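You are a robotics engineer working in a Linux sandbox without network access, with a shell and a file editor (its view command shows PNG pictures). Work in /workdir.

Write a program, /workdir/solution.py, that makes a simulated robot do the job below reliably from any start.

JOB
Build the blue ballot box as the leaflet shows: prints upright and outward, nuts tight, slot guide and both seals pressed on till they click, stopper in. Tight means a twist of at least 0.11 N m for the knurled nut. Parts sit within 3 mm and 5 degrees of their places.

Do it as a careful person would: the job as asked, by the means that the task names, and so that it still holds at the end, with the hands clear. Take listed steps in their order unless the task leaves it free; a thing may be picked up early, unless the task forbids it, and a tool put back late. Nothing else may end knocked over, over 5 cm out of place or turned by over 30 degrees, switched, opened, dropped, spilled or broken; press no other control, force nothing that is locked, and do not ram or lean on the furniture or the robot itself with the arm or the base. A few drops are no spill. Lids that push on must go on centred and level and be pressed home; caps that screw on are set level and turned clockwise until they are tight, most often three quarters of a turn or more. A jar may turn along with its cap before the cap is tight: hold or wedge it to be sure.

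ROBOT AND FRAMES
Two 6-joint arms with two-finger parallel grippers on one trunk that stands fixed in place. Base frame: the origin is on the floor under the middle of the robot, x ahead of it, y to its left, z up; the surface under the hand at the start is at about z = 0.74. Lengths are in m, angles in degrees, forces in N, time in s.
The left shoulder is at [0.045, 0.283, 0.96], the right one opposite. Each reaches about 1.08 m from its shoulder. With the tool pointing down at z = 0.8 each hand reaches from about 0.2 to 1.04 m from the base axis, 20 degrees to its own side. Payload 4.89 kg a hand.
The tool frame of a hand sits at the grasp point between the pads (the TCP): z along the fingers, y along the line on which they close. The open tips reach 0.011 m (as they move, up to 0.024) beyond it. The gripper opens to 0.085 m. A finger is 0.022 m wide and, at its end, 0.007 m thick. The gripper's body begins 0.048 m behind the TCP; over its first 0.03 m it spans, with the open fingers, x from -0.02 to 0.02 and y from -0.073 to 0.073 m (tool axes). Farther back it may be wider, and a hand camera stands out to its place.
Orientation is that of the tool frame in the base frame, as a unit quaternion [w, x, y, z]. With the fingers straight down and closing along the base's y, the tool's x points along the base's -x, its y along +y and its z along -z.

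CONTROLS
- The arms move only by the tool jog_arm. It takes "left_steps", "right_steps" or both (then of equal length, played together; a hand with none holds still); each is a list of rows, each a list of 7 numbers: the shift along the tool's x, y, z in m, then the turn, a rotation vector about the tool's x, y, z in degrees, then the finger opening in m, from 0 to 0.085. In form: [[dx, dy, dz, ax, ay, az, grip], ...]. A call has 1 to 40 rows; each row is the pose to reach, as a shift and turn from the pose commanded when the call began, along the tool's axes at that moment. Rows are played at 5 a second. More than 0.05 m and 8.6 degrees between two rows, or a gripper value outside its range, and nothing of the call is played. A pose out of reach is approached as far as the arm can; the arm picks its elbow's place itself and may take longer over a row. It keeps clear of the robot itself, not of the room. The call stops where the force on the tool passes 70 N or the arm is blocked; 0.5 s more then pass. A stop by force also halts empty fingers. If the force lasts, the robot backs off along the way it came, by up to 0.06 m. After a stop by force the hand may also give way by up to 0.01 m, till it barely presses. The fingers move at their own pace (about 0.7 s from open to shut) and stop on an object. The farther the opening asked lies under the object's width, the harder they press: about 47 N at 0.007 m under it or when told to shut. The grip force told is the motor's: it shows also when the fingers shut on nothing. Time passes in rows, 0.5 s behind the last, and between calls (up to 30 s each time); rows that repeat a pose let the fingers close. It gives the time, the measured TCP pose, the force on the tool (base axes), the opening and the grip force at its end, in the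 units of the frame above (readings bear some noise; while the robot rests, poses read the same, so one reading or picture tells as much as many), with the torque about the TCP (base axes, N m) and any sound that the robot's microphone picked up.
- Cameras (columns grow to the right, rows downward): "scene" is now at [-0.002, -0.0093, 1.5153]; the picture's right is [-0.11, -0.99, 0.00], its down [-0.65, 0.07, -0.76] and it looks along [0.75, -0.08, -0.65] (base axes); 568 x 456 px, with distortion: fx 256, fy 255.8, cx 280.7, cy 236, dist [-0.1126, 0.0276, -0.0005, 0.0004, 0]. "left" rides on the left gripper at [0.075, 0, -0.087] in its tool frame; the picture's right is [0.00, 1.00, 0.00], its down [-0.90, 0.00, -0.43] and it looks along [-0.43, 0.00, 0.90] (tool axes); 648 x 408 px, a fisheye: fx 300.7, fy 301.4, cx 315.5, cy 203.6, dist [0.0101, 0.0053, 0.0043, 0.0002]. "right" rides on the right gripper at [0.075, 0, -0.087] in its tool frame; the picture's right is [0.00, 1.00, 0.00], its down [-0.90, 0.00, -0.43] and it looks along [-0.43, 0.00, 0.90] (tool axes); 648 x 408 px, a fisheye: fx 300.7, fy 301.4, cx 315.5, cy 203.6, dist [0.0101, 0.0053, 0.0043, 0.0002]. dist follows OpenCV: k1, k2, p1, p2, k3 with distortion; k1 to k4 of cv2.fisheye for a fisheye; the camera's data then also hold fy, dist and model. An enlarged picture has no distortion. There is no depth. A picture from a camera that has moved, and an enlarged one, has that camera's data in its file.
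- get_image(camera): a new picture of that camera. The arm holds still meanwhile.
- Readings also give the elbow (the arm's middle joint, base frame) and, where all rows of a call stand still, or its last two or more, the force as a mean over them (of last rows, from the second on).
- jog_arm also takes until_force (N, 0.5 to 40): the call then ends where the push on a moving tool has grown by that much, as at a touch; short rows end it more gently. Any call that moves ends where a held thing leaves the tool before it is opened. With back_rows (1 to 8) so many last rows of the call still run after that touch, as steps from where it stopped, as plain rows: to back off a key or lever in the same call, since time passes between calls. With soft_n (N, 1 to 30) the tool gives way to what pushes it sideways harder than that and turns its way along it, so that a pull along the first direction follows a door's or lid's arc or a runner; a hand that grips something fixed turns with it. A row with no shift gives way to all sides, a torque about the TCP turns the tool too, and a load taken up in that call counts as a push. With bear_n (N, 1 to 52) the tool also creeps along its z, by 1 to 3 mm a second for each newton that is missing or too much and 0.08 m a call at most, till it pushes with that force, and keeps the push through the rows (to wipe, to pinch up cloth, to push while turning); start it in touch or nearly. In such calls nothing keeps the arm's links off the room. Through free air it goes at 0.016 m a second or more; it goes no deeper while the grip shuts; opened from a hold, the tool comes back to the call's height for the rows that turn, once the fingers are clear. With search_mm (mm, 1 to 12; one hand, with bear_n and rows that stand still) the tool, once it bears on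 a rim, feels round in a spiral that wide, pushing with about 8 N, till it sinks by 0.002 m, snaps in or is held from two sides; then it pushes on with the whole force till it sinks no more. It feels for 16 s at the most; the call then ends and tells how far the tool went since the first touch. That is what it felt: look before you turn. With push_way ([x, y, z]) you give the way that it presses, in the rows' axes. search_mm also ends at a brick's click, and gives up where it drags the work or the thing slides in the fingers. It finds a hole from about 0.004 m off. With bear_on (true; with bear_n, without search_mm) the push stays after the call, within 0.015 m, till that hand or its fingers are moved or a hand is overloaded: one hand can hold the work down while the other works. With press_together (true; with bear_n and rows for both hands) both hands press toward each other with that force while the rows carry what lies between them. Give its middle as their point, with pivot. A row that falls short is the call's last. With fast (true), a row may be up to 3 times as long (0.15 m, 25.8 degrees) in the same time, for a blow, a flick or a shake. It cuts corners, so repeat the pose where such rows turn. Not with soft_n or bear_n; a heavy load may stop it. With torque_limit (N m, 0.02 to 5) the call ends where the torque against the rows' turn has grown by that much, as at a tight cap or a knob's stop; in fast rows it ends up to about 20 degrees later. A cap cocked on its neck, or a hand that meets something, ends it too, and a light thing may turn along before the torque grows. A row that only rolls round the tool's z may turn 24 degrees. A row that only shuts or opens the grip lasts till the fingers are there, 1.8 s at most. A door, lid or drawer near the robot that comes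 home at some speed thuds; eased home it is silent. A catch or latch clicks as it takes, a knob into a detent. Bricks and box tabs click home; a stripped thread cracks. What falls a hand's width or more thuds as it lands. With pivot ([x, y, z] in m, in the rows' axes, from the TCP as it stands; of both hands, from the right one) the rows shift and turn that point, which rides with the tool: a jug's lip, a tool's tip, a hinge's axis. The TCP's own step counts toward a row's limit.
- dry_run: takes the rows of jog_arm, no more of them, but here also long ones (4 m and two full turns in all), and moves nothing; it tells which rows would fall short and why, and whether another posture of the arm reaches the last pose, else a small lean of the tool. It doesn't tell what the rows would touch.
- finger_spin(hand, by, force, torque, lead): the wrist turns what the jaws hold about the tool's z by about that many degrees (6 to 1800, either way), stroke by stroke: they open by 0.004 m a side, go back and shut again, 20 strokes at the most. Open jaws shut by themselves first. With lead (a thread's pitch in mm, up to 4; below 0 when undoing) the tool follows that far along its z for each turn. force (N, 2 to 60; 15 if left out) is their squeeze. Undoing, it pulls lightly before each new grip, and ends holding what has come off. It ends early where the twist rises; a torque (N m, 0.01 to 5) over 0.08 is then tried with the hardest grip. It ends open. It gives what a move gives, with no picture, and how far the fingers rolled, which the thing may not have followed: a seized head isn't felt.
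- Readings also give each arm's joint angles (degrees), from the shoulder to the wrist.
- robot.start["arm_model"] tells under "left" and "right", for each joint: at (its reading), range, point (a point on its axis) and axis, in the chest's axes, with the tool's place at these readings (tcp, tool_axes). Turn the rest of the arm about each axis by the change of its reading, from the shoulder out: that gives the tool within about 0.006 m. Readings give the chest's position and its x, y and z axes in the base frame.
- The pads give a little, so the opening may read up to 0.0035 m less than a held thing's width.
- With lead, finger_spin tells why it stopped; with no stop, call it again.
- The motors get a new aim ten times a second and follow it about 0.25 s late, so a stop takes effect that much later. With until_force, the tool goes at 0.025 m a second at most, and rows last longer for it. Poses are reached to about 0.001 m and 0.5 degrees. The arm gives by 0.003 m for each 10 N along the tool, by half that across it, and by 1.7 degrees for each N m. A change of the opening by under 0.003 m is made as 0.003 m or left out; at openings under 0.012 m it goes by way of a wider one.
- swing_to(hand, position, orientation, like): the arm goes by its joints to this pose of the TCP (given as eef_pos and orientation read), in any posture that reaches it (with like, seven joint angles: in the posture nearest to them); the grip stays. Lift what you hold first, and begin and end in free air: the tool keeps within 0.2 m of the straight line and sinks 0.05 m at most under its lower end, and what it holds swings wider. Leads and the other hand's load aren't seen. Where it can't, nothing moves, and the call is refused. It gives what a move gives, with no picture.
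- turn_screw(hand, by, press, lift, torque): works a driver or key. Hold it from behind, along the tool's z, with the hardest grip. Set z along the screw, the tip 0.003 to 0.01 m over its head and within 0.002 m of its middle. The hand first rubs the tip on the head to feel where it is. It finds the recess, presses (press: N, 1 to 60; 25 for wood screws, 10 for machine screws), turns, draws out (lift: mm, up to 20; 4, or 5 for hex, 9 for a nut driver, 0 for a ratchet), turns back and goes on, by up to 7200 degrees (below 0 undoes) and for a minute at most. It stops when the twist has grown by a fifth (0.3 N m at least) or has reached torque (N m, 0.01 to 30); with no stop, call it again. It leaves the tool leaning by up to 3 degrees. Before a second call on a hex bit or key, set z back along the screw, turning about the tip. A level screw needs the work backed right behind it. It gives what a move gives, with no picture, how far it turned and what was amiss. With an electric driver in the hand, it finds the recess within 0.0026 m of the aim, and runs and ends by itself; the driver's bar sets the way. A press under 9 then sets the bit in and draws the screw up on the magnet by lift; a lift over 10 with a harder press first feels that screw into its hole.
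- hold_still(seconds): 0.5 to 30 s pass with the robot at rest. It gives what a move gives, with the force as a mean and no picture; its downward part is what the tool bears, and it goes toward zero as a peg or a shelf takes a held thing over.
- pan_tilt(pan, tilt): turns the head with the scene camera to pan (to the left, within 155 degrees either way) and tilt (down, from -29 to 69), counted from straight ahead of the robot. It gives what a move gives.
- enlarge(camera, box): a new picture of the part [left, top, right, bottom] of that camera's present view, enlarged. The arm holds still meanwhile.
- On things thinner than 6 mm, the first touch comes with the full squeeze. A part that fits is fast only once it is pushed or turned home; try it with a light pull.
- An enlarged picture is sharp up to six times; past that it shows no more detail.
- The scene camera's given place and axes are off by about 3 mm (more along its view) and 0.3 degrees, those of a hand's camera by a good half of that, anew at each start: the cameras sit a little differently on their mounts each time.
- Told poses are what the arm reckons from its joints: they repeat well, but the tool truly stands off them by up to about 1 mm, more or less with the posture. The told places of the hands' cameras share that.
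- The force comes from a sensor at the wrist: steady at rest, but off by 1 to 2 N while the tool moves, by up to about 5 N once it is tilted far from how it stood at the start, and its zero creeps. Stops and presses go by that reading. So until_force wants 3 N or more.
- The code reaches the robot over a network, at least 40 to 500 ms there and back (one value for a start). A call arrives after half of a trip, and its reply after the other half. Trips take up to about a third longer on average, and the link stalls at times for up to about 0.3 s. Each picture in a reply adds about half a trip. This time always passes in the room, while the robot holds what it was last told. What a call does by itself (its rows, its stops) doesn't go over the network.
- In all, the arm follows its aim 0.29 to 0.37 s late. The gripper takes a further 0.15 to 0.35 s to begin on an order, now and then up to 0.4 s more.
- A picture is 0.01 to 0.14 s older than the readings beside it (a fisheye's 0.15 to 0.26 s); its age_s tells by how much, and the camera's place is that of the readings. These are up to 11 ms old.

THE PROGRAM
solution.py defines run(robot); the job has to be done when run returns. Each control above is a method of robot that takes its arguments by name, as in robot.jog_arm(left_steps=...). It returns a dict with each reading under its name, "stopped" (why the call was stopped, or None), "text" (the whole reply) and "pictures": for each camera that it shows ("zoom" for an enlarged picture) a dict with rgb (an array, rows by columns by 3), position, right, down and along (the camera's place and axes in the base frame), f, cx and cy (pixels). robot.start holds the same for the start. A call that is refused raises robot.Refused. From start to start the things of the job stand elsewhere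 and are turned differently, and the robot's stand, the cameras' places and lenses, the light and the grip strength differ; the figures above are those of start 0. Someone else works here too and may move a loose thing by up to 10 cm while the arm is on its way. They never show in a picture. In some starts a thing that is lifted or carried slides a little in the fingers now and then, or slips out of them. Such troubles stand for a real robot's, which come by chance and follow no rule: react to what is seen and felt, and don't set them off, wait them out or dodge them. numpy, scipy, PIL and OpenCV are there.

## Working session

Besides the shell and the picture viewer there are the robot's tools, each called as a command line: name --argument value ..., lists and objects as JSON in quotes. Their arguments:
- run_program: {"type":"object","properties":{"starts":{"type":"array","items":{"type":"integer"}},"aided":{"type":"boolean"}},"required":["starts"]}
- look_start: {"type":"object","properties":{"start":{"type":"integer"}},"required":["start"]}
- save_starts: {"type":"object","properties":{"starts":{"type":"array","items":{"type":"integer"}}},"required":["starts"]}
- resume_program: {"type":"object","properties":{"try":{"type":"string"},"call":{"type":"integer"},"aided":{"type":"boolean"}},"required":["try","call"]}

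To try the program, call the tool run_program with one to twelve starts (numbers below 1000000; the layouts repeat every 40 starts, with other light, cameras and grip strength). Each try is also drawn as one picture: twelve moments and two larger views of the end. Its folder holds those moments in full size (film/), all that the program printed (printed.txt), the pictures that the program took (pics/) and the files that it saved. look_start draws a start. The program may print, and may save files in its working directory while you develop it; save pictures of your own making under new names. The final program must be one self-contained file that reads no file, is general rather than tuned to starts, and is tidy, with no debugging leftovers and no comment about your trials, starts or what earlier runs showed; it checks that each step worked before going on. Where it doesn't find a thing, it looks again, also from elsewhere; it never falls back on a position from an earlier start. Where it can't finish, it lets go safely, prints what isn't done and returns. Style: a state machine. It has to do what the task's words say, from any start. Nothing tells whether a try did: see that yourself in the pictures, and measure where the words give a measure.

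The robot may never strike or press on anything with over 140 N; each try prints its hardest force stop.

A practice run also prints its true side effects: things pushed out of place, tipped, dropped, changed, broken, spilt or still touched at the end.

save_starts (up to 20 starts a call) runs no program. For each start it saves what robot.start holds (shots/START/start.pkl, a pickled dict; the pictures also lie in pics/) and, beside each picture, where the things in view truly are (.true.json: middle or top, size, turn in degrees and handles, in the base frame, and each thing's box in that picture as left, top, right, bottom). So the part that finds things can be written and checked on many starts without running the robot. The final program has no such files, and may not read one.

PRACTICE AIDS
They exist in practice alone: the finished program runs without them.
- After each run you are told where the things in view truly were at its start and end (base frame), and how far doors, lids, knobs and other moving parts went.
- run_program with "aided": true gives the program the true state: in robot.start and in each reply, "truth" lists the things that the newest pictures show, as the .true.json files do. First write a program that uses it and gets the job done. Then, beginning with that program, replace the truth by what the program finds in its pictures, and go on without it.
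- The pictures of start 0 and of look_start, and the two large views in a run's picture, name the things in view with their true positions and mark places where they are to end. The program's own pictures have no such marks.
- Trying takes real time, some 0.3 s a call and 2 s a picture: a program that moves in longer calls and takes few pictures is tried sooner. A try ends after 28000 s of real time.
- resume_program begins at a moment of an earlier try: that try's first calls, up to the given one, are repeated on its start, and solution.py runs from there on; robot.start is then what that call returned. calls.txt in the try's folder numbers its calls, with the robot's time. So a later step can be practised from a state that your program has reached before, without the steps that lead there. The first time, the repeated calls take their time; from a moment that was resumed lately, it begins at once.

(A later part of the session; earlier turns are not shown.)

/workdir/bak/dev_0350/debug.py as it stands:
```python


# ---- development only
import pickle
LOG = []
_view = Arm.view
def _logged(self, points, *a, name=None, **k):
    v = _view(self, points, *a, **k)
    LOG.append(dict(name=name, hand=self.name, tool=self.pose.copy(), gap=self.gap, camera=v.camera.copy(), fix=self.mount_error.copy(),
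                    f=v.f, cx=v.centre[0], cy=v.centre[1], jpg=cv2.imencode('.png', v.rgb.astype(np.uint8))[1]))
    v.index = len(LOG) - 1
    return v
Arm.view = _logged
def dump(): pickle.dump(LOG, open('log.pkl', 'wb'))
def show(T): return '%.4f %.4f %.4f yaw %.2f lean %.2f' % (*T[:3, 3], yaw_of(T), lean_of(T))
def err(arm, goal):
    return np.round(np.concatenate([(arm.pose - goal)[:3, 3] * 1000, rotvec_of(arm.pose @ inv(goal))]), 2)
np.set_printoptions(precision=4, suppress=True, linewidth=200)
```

```bash
cd /workdir; ls; ls dev; wc -l dev/p*.py dev/debug.py
```

```text
bak
dev
pics
runs
shots
solution.py
start0
tmp
build.sh
debug.py
debug_old.py
e1.py
e10.py
e11.py
e12.py
e2.py
e3.py
e4.py
e5.py
e6.py
e7.py
e8.py
e9.py
fake.py
fakeall.sh
kin.py
layouts.py
lib0.py
lv.py
meas.py
mont.py
p1_geom.py
p2_shapes.py
p3_vision.py
p4_find.py
p5_arm.py
p6_bench.py
p7_plan.py
p8_skills.py
p9_job.py
resume.sh
sub.py
tools.py
tr.sh
why.py
  207 dev/p1_geom.py
   79 dev/p2_shapes.py
  208 dev/p3_vision.py
  119 dev/p4_find.py
  243 dev/p5_arm.py
  215 dev/p6_bench.py
  145 dev/p7_plan.py
  395 dev/p8_skills.py
  126 dev/p9_job.py
  101 dev/debug.py
 1838 total
```

```bash
cd /workdir/dev; cat p1_geom.py p2_shapes.py
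```

```text
"""Builds the blue ballot box with two arms and their hand cameras.

The right hand fits every part. The left hand fetches the panels and passes them over.
Parts are found by colour or shape, then measured by fitting their edges in enlarged pictures.
Poses are 4 x 4 matrices in the base frame; lengths are in m, angles in degrees.
"""
import collections
import enum
import functools
import itertools

import cv2
import numpy as np
from scipy.spatial import ConvexHull
from scipy.spatial.transform import Rotation

# ---------------------------------------------------------------- poses

MM = 0.001
TABLE = 0.74
UP = np.array([0.0, 0.0, 1.0])


def at(x=0.0, y=0.0, z=0.0):
    T = np.eye(4)
    T[:3, 3] = x, y, z
    return T


def turned(rotvec):
    T = np.eye(4)
    T[:3, :3] = cv2.Rodrigues(np.radians(np.asarray(rotvec, float)))[0]
    return T


def rx(angle):
    return turned([angle, 0, 0])


def ry(angle):
    return turned([0, angle, 0])


def rz(angle):
    return turned([0, 0, angle])


def inv(T):
    out = np.eye(4)
    out[:3, :3] = T[:3, :3].T
    out[:3, 3] = -T[:3, :3].T @ T[:3, 3]
    return out


def apply(T, points):
    return np.asarray(points, float) @ T[:3, :3].T + T[:3, 3]


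def norm(v):
    return np.linalg.norm(v, axis=-1)


def unit(v):
    return v / np.maximum(norm(v), 1e-12)[..., None]


def rotvec_of(T):
    return Rotation.from_matrix(T[:3, :3]).as_rotvec(degrees=True)


def nudge(step):
    """The pose made of a shift (first three numbers) and a rotation vector (last three)."""
    return at(*step[:3]) @ turned(step[3:])


def site(x=0.0, y=0.0, z=0.0, turn=0.0):
    """A pose from a place in mm and a turn about z."""
    return at(x * MM, y * MM, z * MM) @ rz(turn)


def yaw_of(T):
    return np.degrees(np.arctan2(T[1, 0], T[0, 0]))


def lean_of(T):
    return np.degrees(np.arccos(np.clip(T[2, 2], -1, 1)))


def angle_between(A, B):
    return norm(rotvec_of(inv(A) @ B))


def apart(A, B):
    return norm(A[:3, 3] - B[:3, 3])


def wrap(angle, period=360.0):
    return (angle + period / 2) % period - period / 2


DOWN = ry(180)


def pointing(yaw, tilt=0.0):
    """A tool that points down, then swung by tilt away from its camera's side."""
    return rz(yaw) @ ry(-tilt) @ DOWN


# ---------------------------------------------------------------- solids

class Solid:
    """A convex body: its faces hide things, and its edges show in pictures."""

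    def __init__(self, points):
        self.points = np.asarray(points, float)
        hull = ConvexHull(self.points)
        normals = hull.equations[:, :3]
        edges = [(*np.delete(hull.simplices[i], k), i, j)
                 for i, near in enumerate(hull.neighbors) for k, j in enumerate(near)
                 if j > i and normals[i] @ normals[j] < 1 - 1e-7]
        a, b, i, j = np.array(edges).T
        self.a, self.b, self.n1, self.n2 = self.points[a], self.points[b], normals[i], normals[j]
        self.planes = np.unique(np.round(hull.equations, 7), axis=0)
        self.low, self.high = self.points.min(0), self.points.max(0)

    def edges(self, eye):
        """The ends of the outline's edges and the sharp creases seen from eye."""
        f1 = ((eye - self.a) * self.n1).sum(1) > 0
        f2 = ((eye - self.a) * self.n2).sum(1) > 0
        seen = (f1 != f2) | (f1 & f2 & ((self.n1 * self.n2).sum(1) < 0.8))
        return self.a[seen], self.b[seen]

    def hides(self, points, eye, grow):
        """Which sight lines from points to eye pass through the body grown by that much."""
        start = points @ self.planes[:, :3].T + self.planes[:, 3] - grow
        end = self.planes[:, :3] @ eye + self.planes[:, 3] - grow
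        rise = end - start
        cross = -start / np.where(np.abs(rise) < 1e-12, 1e-12, rise)
        enter = np.where(rise < 0, cross, 0).max(1).clip(0)
        leave = np.where(rise >= 0, cross, 1).min(1).clip(None, 1)
        return enter < leave


def block(x, y, z):
    """A box from ranges in mm; a single number means plus and minus that."""
    spans = [s if isinstance(s, tuple) else (-s, s) for s in (x, y, z)]
    return Solid(np.array(list(itertools.product(*spans))) * MM)


def circle(radius, z, x=0.0, y=0.0, sides=32):
    a = np.linspace(0, 2 * np.pi, sides + 1)
    return np.stack([x + radius * np.cos(a), y + radius * np.sin(a), np.full_like(a, z)], 1) * MM


def lathe(profile, x=0.0, y=0.0, sides=32):
    """A round body from (radius, height) pairs in mm."""
    return Solid(np.vstack([circle(r, z, x, y, sides)[1:] for r, z in profile]))


def rectangle(x, y, z):
    (x0, x1), (y0, y1) = [s if isinstance(s, tuple) else (-s, s) for s in (x, y)]
    return np.array([[x0, y0, z], [x1, y0, z], [x1, y1, z], [x0, y1, z], [x0, y0, z]]) * MM


class Shape:
    """A part's model: solids, and further lines that show on it, such as the rims of holes."""

    def __init__(self, solids, lines=(), bulk=None):
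        self.solids, self.lines = list(solids), list(lines)
        self.points = np.vstack([s.points for s in self.solids] + self.lines)
        self.low, self.high = self.points.min(0), self.points.max(0)
        self.corners = np.array(list(itertools.product(*zip(self.low, self.high))))
        bulk = bulk or self.solids
        self.middles = np.array([(s.low + s.high) / 2 for s in bulk])
        self.halves = np.array([(s.high - s.low) / 2 for s in bulk])

    def moved(self, T):
        return Shape([Solid(apply(T, s.points)) for s in self.solids], [apply(T, line) for line in self.lines])

    def boxes(self, pose):
        """Its bulk as rows of middle, half sizes and axes."""
        axes = np.tile(pose[:3, :3].T.ravel(), (len(self.middles), 1))
        return np.hstack([apply(pose, self.middles), self.halves, axes])


def extents(boxes):
    """How far boxes reach from their middles along the base frame's axes."""
    return np.abs(boxes[:, 6:].reshape(-1, 3, 3) * boxes[:, 3:6, None]).sum(1)


def clearance(first, second):
    """The gap between two sets of boxes, capped at 5 cm; negative where they overlap."""
    if not len(first) or not len(second):
        return 0.05
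    spread = np.abs(first[:, None, :3] - second[None, :, :3]) - extents(first)[:, None] - extents(second)[None]
    i, j = np.nonzero(spread.max(2) < 0.05)
    if not len(i):
        return 0.05
    a, b = first[i], second[j]
    A, B = a[:, 6:].reshape(-1, 3, 3), b[:, 6:].reshape(-1, 3, 3)
    crosses = np.cross(A[:, :, None], B[:, None]).reshape(-1, 9, 3)
    crosses = np.where(norm(crosses)[..., None] > 1e-3, unit(crosses), A[:, :1])
    axes = np.concatenate([A, B, crosses], 1)
    gaps = (np.abs(axes @ (b[:, :3] - a[:, :3])[..., None])
            - np.abs(axes @ A.transpose(0, 2, 1)) @ a[:, 3:6, None]
            - np.abs(axes @ B.transpose(0, 2, 1)) @ b[:, 3:6, None])
    return float(min(0.05, gaps.max(1).min()))


# ---------------------------------------------------------------- the parts, in mm from their feet

FLOOR, RIM, POST_HIGH, PANEL_HIGH, PLATE, SLOT_Y = 10.0, 16.0, 110.0, 109.0, 4.0, -32.0
SIGNS = [(1, 1), (-1, 1), (-1, -1), (1, -1)]
CORNERS = [(90 * i, 65 * j) for i, j in SIGNS]
ROD_TIPS = [152.4, 137.5, 152.4, 137.5]


def rod(corner, foot):
    tip = ROD_TIPS[corner]
    return lathe([(2.5, foot), (2.5, tip - 1.4), (1.5, tip)], *CORNERS[corner], sides=16)


def post_block(i, j):
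    rings = [(2.15, 11, 0), (2.15, 11, POST_HIGH - 2), (3.35, 10, POST_HIGH)]
    return Solid(np.vstack([rectangle((a * i, b * i), (a * j, b * j), z) for a, b, z in rings]))


def panel(half):
    rim = [(half - 2.6, 0), (half, 2.6), (half, PANEL_HIGH - 2.6), (half - 2.6, PANEL_HIGH)]
    return Shape([Solid(np.array([(i * x, y, z) for x, z in rim for i in (-1, 1) for y in (-1.5, 1.5)]) * MM)])


def handle():
    bar = apply(at(0, 14 * MM, 34.8 * MM) @ ry(90), lathe([(4.5, -32), (4.5, 32)], sides=16).points)
    return [Solid(bar)] + [lathe([(4.5, PLATE), (4.5, 30)], x, 14, sides=16) for x in (-40, 40)]


RODS = [rod(k, RIM) for k in range(4)]
WALLS = [wall for s in (-1, 1) for wall in (block((101.7 * s, 105.6 * s), 80.6, (0, RIM)),
                                            block(105.6, (76.7 * s, 80.6 * s), (0, RIM)))]
BASE = Shape([block(105.6, 80.6, (0, RIM))] + RODS, [rectangle(101.7, 76.7, RIM)],
             [block(105.6, 80.6, (0, FLOOR))] + WALLS + RODS)
FINISHED = Shape([block(105.6, 80.6, (0, 162))])
POST = Shape([post_block(i, j) for i, j in SIGNS] + [lathe([(6, 0), (6, POST_HIGH)])],
             [circle(3, POST_HIGH)], [block(11, 11, (0, POST_HIGH))])
WINDOW, PRINTED = panel(58), panel(83)
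TOP = Shape([block(105.5, 80.5, (0, PLATE))] + handle(),
            [circle(3.15, PLATE, x, y) for x, y in CORNERS] + [rectangle(51.2, (SLOT_Y - 8, SLOT_Y + 8), PLATE)],
            [block(105.5, 80.5, (0, PLATE)), block(45, (9, 19), (PLATE, 39.5))])
NUT = Shape([lathe([(9.75, 4.45), (9.75, 13.3), (9.05, 14.05)]), lathe([(7.05, 0), (7.05, 4.45)])],
            [circle(2.85, 14.05)])
SEAL = Shape([lathe([(8, 0), (8, 15.05), (6, 17.1)])])
GUIDE = Shape([block(55, 14, (7, 19)), block(50.3, 7.4, (0, 7))], [rectangle(45, 4, 19)])
STOPPER = Shape([block(50, 9, (10, 13.2)), block(16.8, 5.8, (13.2, 28)), block(44.2, 3.5, (0, 10))])
HOLDER = Shape([block(110, 25, (0, 10))], bulk=[block(110, 25, (0, 10)), block(87, 3, (10, 42))])
RACK = Shape([block(75, 75, (0, 8)), block((30, 50), 75, (8, 29)), block((-50, -30), 75, (8, 29))])
STAND = Shape([block(55, 20, (0, 5)), block(54, 12, (5, 17))], [rectangle(46, 4.3, 17)])


def finger_tip(gap):
    """How far the tips reach beyond the grasp point at that opening."""
    return -0.0323 + np.sqrt(0.05715 ** 2 - (gap / 2 - 0.005) ** 2)


def pad_outlines(gap):
    """The edges of both pads that stand out against the table in the hand's own picture."""
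    y, z = gap / 2 / MM, finger_tip(gap) / MM
    ends = [[(-10.7, y, z - 34), (-10.7, y, z - 4)], [(-7, y, z), (7, y, z)],
            [(11.3, y + 1, z - 1.15), (11.3, y + 5.5, z - 1.15)], [(11.3, y + 6.4, z - 4), (11.3, y + 6.4, z - 11)]]
    return [np.array(line) * [MM, s * MM, MM] for line in ends for s in (-1, 1)]


@functools.lru_cache(None)
def hand_at(opening):
    """The hand at that opening in mm; its first four boxes are the fingers."""
    y, z = opening / 2, finger_tip(opening * MM) / MM
    pairs = [(11, y, y + 6.5, z - 38, z), (8, y + 6, y + 14, z - 43, z - 4.5),
             (16, y + 1, y + 33, z - 58, z - 41), (20, 4 + y / 2, max(67, y + 33), -95, z - 56)]
    seen = [block(x, (s * inner, s * outer), (back, front)) for x, inner, outer, back, front in pairs for s in (-1, 1)]
    seen += [block(20, 42, (-100, -47))]
    behind = [block(38, 38, (-290, -100)), block((30, 98), 17, (-118, -80)), block((-56, -30), 17, (-120, -82))]
    return Shape(seen, bulk=seen + behind)


def hand_shape(gap):
    return hand_at(round(gap / MM))
```

```bash
cd /workdir/dev; cat p3_vision.py p4_find.py
```

```text
# ---------------------------------------------------------------- pictures

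def camera_of(picture):
    T = at(*picture["position"])
    axes = np.stack([picture[k] for k in ("right", "down", "along")], 1)
    T[:3, :3] = Rotation.from_matrix(axes).as_matrix()
    return T


class View:
    """An enlarged picture, with the camera's pose and what may hide things in it."""

    def __init__(self, picture, camera):
        self.rgb = picture["rgb"].astype(np.float32)
        self.smooth = cv2.GaussianBlur(self.rgb, (0, 0), 0.8)
        self.f = picture["f"]
        self.centre = np.array([picture["cx"], picture["cy"]])
        self.size = np.array(self.rgb.shape[1::-1])
        self.camera = camera
        self.screens = []
        self.fields = {}
        grain = (self.rgb - self.smooth)[::3, ::3]
        self.faint = max(0.9, 0.6 * float(np.median(norm(grain))))

    @property
    def eye(self):
        return self.camera[:3, 3]

    def project(self, points):
        local = (points - self.eye) @ self.camera[:3, :3]
        return local[..., :2] / np.maximum(local[..., 2:], 1e-3) * self.f + self.centre

    def inside(self, uv, border=0):
        return ((uv >= border) & (uv <= self.size - 1 - border)).all(-1)

    def on_level(self, uv, z):
        """Where the sight lines through these pixels meet the height z."""
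        flat = (np.asarray(uv, float) - self.centre) / self.f
        rays = np.concatenate([flat, np.ones_like(flat[..., :1])], -1) @ self.camera[:3, :3].T
        return self.eye + rays * (z - self.eye[2]) / rays[..., 2:]

    def pixel(self, point):
        """The size of a pixel at that point."""
        return float((point - self.eye) @ self.camera[:3, 2]) / self.f

    def hidden(self, points, screens, grow):
        out = np.zeros(len(points), bool)
        for shape, pose in screens:
            back = inv(pose)
            local, eye = apply(back, points), apply(back, self.eye)
            for solid in shape.solids:
                out |= solid.hides(local, eye, grow)
        return out

    def edge_field(self, blur):
        """Strength and direction of the edges, as a doubled angle, spread over blur pixels."""
        if 0 not in self.fields:
            gx = cv2.Sobel(self.smooth, cv2.CV_32F, 1, 0) / 8
            gy = cv2.Sobel(self.smooth, cv2.CV_32F, 0, 1) / 8
            xx, yy, xy = (gx * gx).sum(2), (gy * gy).sum(2), (gx * gy).sum(2)
            self.fields[0] = np.dstack([xx - yy, 2 * xy]) / (xx + yy + (3 * self.faint) ** 2)[..., None]
        blur = max(1, round(blur))
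        if blur not in self.fields:
            self.fields[blur] = cv2.GaussianBlur(self.fields[0], (0, 0), blur)
        return self.fields[blur]


def sample(image, uv):
    """The image's values at pixel places given as rows by columns by 2."""
    uv = uv.astype(np.float32)
    return cv2.remap(image, uv[..., 0], uv[..., 1], cv2.INTER_LINEAR)


def outline(view, shape, pose, screens, spacing=5.0):
    """Points and directions along the shape's visible edges, in its own frame."""
    eye = apply(inv(pose), view.eye)
    pieces = [s.edges(eye) for s in shape.solids] + [(line[:-1], line[1:]) for line in shape.lines]
    a, b = (np.vstack(p) for p in zip(*pieces))
    length = norm(view.project(apply(pose, a)) - view.project(apply(pose, b))).clip(0, 3000)
    ends = np.cumsum(length)
    marks = np.arange(spacing / 2, ends[-1], spacing)
    k = np.searchsorted(ends, marks)
    points = b[k] - (b - a)[k] * ((ends[k] - marks) / length[k])[:, None]
    ways = unit(b - a)[k]
    keep = view.inside(view.project(apply(pose, points)), 4)
    points, ways = points[keep], ways[keep]
    placed = apply(pose, points)
    keep = ~view.hidden(placed, [(shape, pose)], -0.05 * MM)
    keep &= ~view.hidden(placed, view.screens + list(screens), 0.7 * MM)
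    return points[keep], ways[keep]


def across(view, pose, points, ways):
    """Pixel places of edge points, and the directions across the edges there."""
    uv = view.project(apply(pose, points))
    along = unit(view.project(apply(pose, points + ways * 1e-4)) - uv)
    return uv, along[:, ::-1] * [1, -1]


def edge_offsets(view, uv, normals, reach):
    """How far along each normal the likeliest edge lies; nan where there is none."""
    steps = np.arange(-np.ceil(reach) - 2, np.ceil(reach) + 2.1, 0.5)
    line = uv[:, None] + normals[:, None] * steps[:, None]
    side = (normals[:, ::-1] * [1, -1])[:, None]
    profile = sum(sample(view.smooth, line + side * k) for k in (-2, -1, 0, 1, 2)) / 5
    slope = norm(profile[:, 4:] - profile[:, :-4]) / 2
    slope[~view.inside(line[:, 2:-2], 3)] = 0
    before, here, after = slope[:, :-2], slope[:, 1:-1], slope[:, 2:]
    steps = steps[3:-3]
    peak = (here >= before) & (here > after) & (here > view.faint) & (before * after > 0)
    merit = peak * np.sqrt(here) * np.exp(-(steps / reach) ** 2)
    rows, k = np.arange(len(uv)), merit.argmax(1)
    bend = (before - 2 * here + after)[rows, k]
    fine = 0.25 * (before - after)[rows, k] / np.minimum(bend, -1e-6)
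    return np.where(peak[rows, k], steps[k] + fine, np.nan)


def refine(views, shape, pose, spread, screens=(), reach=6.0, prior=None):
    """Fits the shape's pose to the edges; also gives the share of its edges that were seen.

    spread tells how far the pose may be from the prior, along and about the shape's axes.
    """
    prior = pose if prior is None else prior
    spread = np.asarray(spread, float)
    probes = np.array([nudge(s) for s in np.diag([1e-5] * 3 + [5e-3] * 3)])
    share = 0.0
    for span in (reach, reach, 0.7 * reach, 0.5 * reach, 2.5, 2.0, 2.0):
        span = max(span, 2.0)
        found, total = [], 0
        for view in views:
            points, ways = outline(view, shape, pose, screens)
            if len(points):
                uv, normals = across(view, pose, points, ways)
                offset = edge_offsets(view, uv, normals, span)
                ok = np.isfinite(offset)
                found.append((view, points[ok], normals[ok], uv[ok] + normals[ok] * offset[ok, None]))
                total += len(points)
        if sum(len(f[1]) for f in found) < 8:
            return pose, 0.0

        def misses(T):
            return np.concatenate([((v.project(apply(T, p)) - goal) * n).sum(1) for v, p, n, goal in found])

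        for _ in range(3):
            miss = misses(pose)
            slope = np.stack([(misses(pose @ P) - miss) for P in probes], 1) / ([1e-5] * 3 + [5e-3] * 3)
            weight = 1 / (1 + (miss / (0.3 * span)) ** 2) ** 2 * min(1.0, 150 / len(miss))
            off = inv(prior) @ pose
            drift = np.concatenate([off[:3, 3], rotvec_of(off)]) / spread
            J = slope * spread
            step = np.linalg.solve(J.T @ (J * weight[:, None]) + np.eye(6), -J.T @ (weight * miss) - drift)
            pose = pose @ nudge(step * spread)
        share = float((np.abs(misses(pose)) < 1.0).sum()) / max(total, 30)
    return pose, share


def rank(view, shape, poses, screens, blur):
    """Scores poses that lie near each other by how well the edges follow the shape."""
    middle = poses[len(poses) // 2]
    points, ways = outline(view, shape, middle, screens)
    if not len(points):
        return np.zeros(len(poses))
    pick = np.linspace(0, len(points) - 1, min(len(points), 250)).astype(int)
    points, ways = points[pick], ways[pick]
    turn, shift = poses[:, :3, :3].transpose(0, 2, 1), poses[:, None, :3, 3]
    uv = view.project(points @ turn + shift)
    u, v = np.moveaxis(unit(view.project((points + ways * 1e-4) @ turn + shift) - uv), -1, 0)
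    field = sample(view.edge_field(blur), uv)
    return (field[..., 0] * (v * v - u * u) - field[..., 1] * 2 * u * v).mean(1)


def likeliest(view, shape, pose, spread, screens, tries):
    """The best places on a grid within twice the spread of that pose, and its pitch in pixels."""
    points = outline(view, shape, pose, screens)[0]
    if not len(points):
        return [], 0.0
    uv = view.project(apply(pose, points))
    travel = np.array([np.percentile(norm(view.project(apply(pose @ nudge(2 * s), points)) - uv), 80)
                       for s in np.diag(spread)])
    pitch = 2.5
    while np.prod(2 * np.round(travel / pitch) + 1) > 5000:
        pitch *= 1.1
    counts = np.round(travel / pitch).astype(int)
    cells = np.array(list(itertools.product(*[range(-n, n + 1) for n in counts])))
    steps = cells * 2 * spread / np.maximum(counts, 1)
    poses = np.tile(np.eye(4), (len(steps), 1, 1))
    poses[:, :3, :3] = Rotation.from_rotvec(steps[:, 3:], degrees=True).as_matrix()
    poses[:, :3, 3] = steps[:, :3]
    poses = pose @ poses
    score = rank(view, shape, poses, screens, pitch / 2)
    best = []
    while len(best) < tries and np.isfinite(score.max()):
        best.append(poses[score.argmax()])
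        score[np.abs(cells - cells[score.argmax()]).max(1) < 2] = -np.inf
    return best, pitch


def locate(views, shape, pose, spread, screens=(), tries=4):
    """Searches for the shape within twice the spread of that pose, and fits it."""
    spread = np.asarray(spread, float)
    best = pose, 0.0
    for free in (np.ones(6), [1, 1, 0, 0, 0, 0], [1, 0, 1, 0, 0, 0]):
        starts, pitch = likeliest(views[0], shape, best[0], spread * free, screens, tries)
        fits = [refine(views, shape, T, spread, screens, 1.2 * pitch, pose) for T in starts]
        best, tries = max([best] + fits, key=lambda fit: fit[1]), 1
    return best


# ---------------------------------------------------------------- finding things

MAP_CORNER, MAP_SIZE = np.array([0.54, -0.85]), (580, 1250)
TINTS = {"blue": ((-2.0, 0.45), (-0.1, 3.0)), "yellow": ((-0.15, -4.0), (0.35, -0.52)),
         "red": ((0.42, -0.35), (3.0, 0.6)), "wood": ((0.1, -0.52), (0.42, -0.12)),
         "teal": ((-0.8, 0.0), (-0.13, 0.42)), "table": ((-0.08, -0.08), (0.08, 0.08))}
RESTING = np.array([2 * MM, 2 * MM, 0.4 * MM, 0.15, 0.15, 1.5])
RACK_SLOTS = [at(0, y * MM, 8 * MM) for y in (-54, -18, 18, 54)]
RACK_PANELS = ["window", "window", "printed", "printed"]
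SHAPES = {"base": BASE, "post": POST, "window": WINDOW, "printed": PRINTED, "top": TOP, "nut": NUT, "seal": SEAL,
          "guide": GUIDE, "stopper": STOPPER, "holder": HOLDER, "rack": RACK, "stand": STAND}


def from_above(view, image, height):
    """The image as a map of the level that high over the table, at 1 mm a pixel."""
    middle = view.on_level(view.centre, TABLE + height)
    square = middle + 0.05 * np.array([(i, j, 0) for i, j in SIGNS])
    cells = (square[:, :2] - MAP_CORNER) / MM
    warp = cv2.getPerspectiveTransform(np.float32(view.project(square)), np.float32(cells))
    return cv2.warpPerspective(np.float32(image), warp, MAP_SIZE)


def tinted(view, name):
    """Where the picture has that tint against the table's, and where it is bright enough to tell."""
    logs = np.log(view.smooth + 2)
    ratios, light = logs[..., ::2] - logs[..., 1:2], view.smooth.max(2)
    plain = (norm(ratios - [0.11, -0.18]) < 0.15) & (light > 60)
    if not plain.any():
        return plain, plain
    ratios -= np.median(ratios[plain], 0)
    clear = light > (0.42 if name == "red" else 0.3) * np.median(light[plain])
    return clear & (ratios > TINTS[name][0]).all(2) & (ratios < TINTS[name][1]).all(2), clear


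def table_edge(views):
    """How far ahead the table begins."""
    votes = sum(from_above(view, np.dstack([tinted(view, "table")[0], view.rgb[..., 0] >= 0]), 0.0) for view in views)
    plain, seen = votes.sum(0).T
    return MAP_CORNER[0] + np.argmax(plain > 0.5 * seen + 1) * MM


def patches(views, name, height, lengths, widths):
    """Table poses, x along their length, of the patches that have that tint and size (mm)."""
    votes = sum(from_above(view, np.dstack(tinted(view, name)), height) for view in views)
    mask = cv2.morphologyEx(np.uint8(votes[..., 0] > 0.4 * votes[..., 1] + 0.05), cv2.MORPH_OPEN, np.ones((3, 3)))
    poses = []
    for contour in cv2.findContours(mask, cv2.RETR_EXTERNAL, cv2.CHAIN_APPROX_SIMPLE)[0]:
        middle, size, angle = cv2.minAreaRect(contour)
        if lengths[0] < max(size) < lengths[1] and widths[0] < min(size) < widths[1]:
            poses.append(at(*(MAP_CORNER + np.multiply(middle, MM)), TABLE) @ rz(angle + 90 * (size[1] > size[0])))
    return poses


def bores(views, height):
    """Places of small dark holes with a brighter ring all round, that high over the table."""
    darkness = np.zeros(MAP_SIZE[::-1], np.float32)
    ring = np.zeros((11, 11), np.uint8)
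    cv2.circle(ring, (5, 5), 5, 1)
    for view in views:
        grey = from_above(view, view.smooth.mean(2), height)
        hole = cv2.blur(grey, (3, 3))
        darkness = np.maximum(darkness, (cv2.erode(grey, ring) - hole) / (cv2.dilate(grey, ring) + 20))
    peaks = (darkness > 0.22) & (darkness == cv2.dilate(darkness, np.ones((15, 15))))
    return [at(*(MAP_CORNER + cell[::-1] * MM), TABLE) for cell in np.argwhere(peaks)]


def facing(views, shape, pose, count=2):
    """The views that show most of the shape, the best first."""
    def merit(view):
        uv = view.project(apply(pose, shape.corners))
        return view.inside(uv, 10).mean() - 0.3 * norm(uv.mean(0) - view.centre) / view.size[0]
    ranked = sorted(views, key=merit, reverse=True)[:count]
    return ranked[:1] + [view for view in ranked[1:] if merit(view) > 0.6]


def best_fit(views, shape, guesses, screens=()):
    """The best of the fits from these pairs of pose and spread, with its share."""
    return max((locate(facing(views, shape, pose), shape, pose, spread, screens) for pose, spread in guesses),
               key=lambda fit: fit[1])


def stopper_guesses(T):
    standing = [(T @ at(z=z * MM), RESTING * [1, 1.5, 1.5, 20, 1, 1]) for z in (0, 7)]
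    lying = [(T @ at(z=9 * MM) @ rx(s * 90) @ at(z=-14 * MM), RESTING * [1, 0.4, 7, 30, 10, 0.1]) for s in (-1, 1)]
    return standing + lying


def candidates(kind, views):
    """For each place where such a thing may be, the poses and spreads worth fitting."""
    if kind in ("base", "top"):
        return [[(T @ rz(turn), RESTING) for turn in (0, 180)[:1 + (kind == "top")]]
                for T in patches(views, "blue", 8 * MM, (190, 250), (140, 195))]
    if kind == "guide":
        return [[(T, RESTING)] for T in patches(views, "yellow", 16 * MM, (90, 130), (15, 45))]
    if kind == "stopper":
        return [stopper_guesses(T) for T in patches(views, "red", 16 * MM, (75, 125), (8, 45))]
    if kind == "seal":
        return [[(T, RESTING)] for T in patches(views, "red", 12 * MM, (10, 30), (9, 24))]
    if kind == "stand":
        return [[(T, RESTING * [2, 2, 1, 1, 1, 2])] for T in patches(views, "wood", 10 * MM, (95, 140), (22, 58))]
    if kind == "nut":
        return [[(T, RESTING * [0.5, 0.5, 1, 1, 1, 0.01])] for T in bores(views, 14 * MM)]
    if kind == "post":
        return [[(T @ at(z=10 * MM), RESTING * [0.5, 0.5, 1, 2, 2, 15])] for T in bores(views, 120 * MM)]
    return [[(T @ rz(turn) @ at(y=36 * MM), RESTING * [8, 8, 1, 1, 1, 5]) for turn in (0, 180)]
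            for T in patches(views, "teal", 70 * MM, (90, 170), (25, 140))]


FULL_RACK = Shape(RACK.solids + [SHAPES[kind].moved(slot).solids[0] for slot, kind in zip(RACK_SLOTS, RACK_PANELS)])


def find(kind, views, screens, edge):
    """The poses of all such things in the views, each with the share of its edges seen, the best first."""
    shape = FULL_RACK if kind == "rack" else SHAPES[kind]
    places = [guesses for guesses in candidates(kind, views) if guesses[0][0][0, 3] > edge + 6 * MM]
    fits = sorted((best_fit(views, shape, guesses, screens) for guesses in places), key=lambda fit: -fit[1])
    return [fit for k, fit in enumerate(fits) if all(apart(fit[0], other[0]) > 12 * MM for other in fits[:k])]
```

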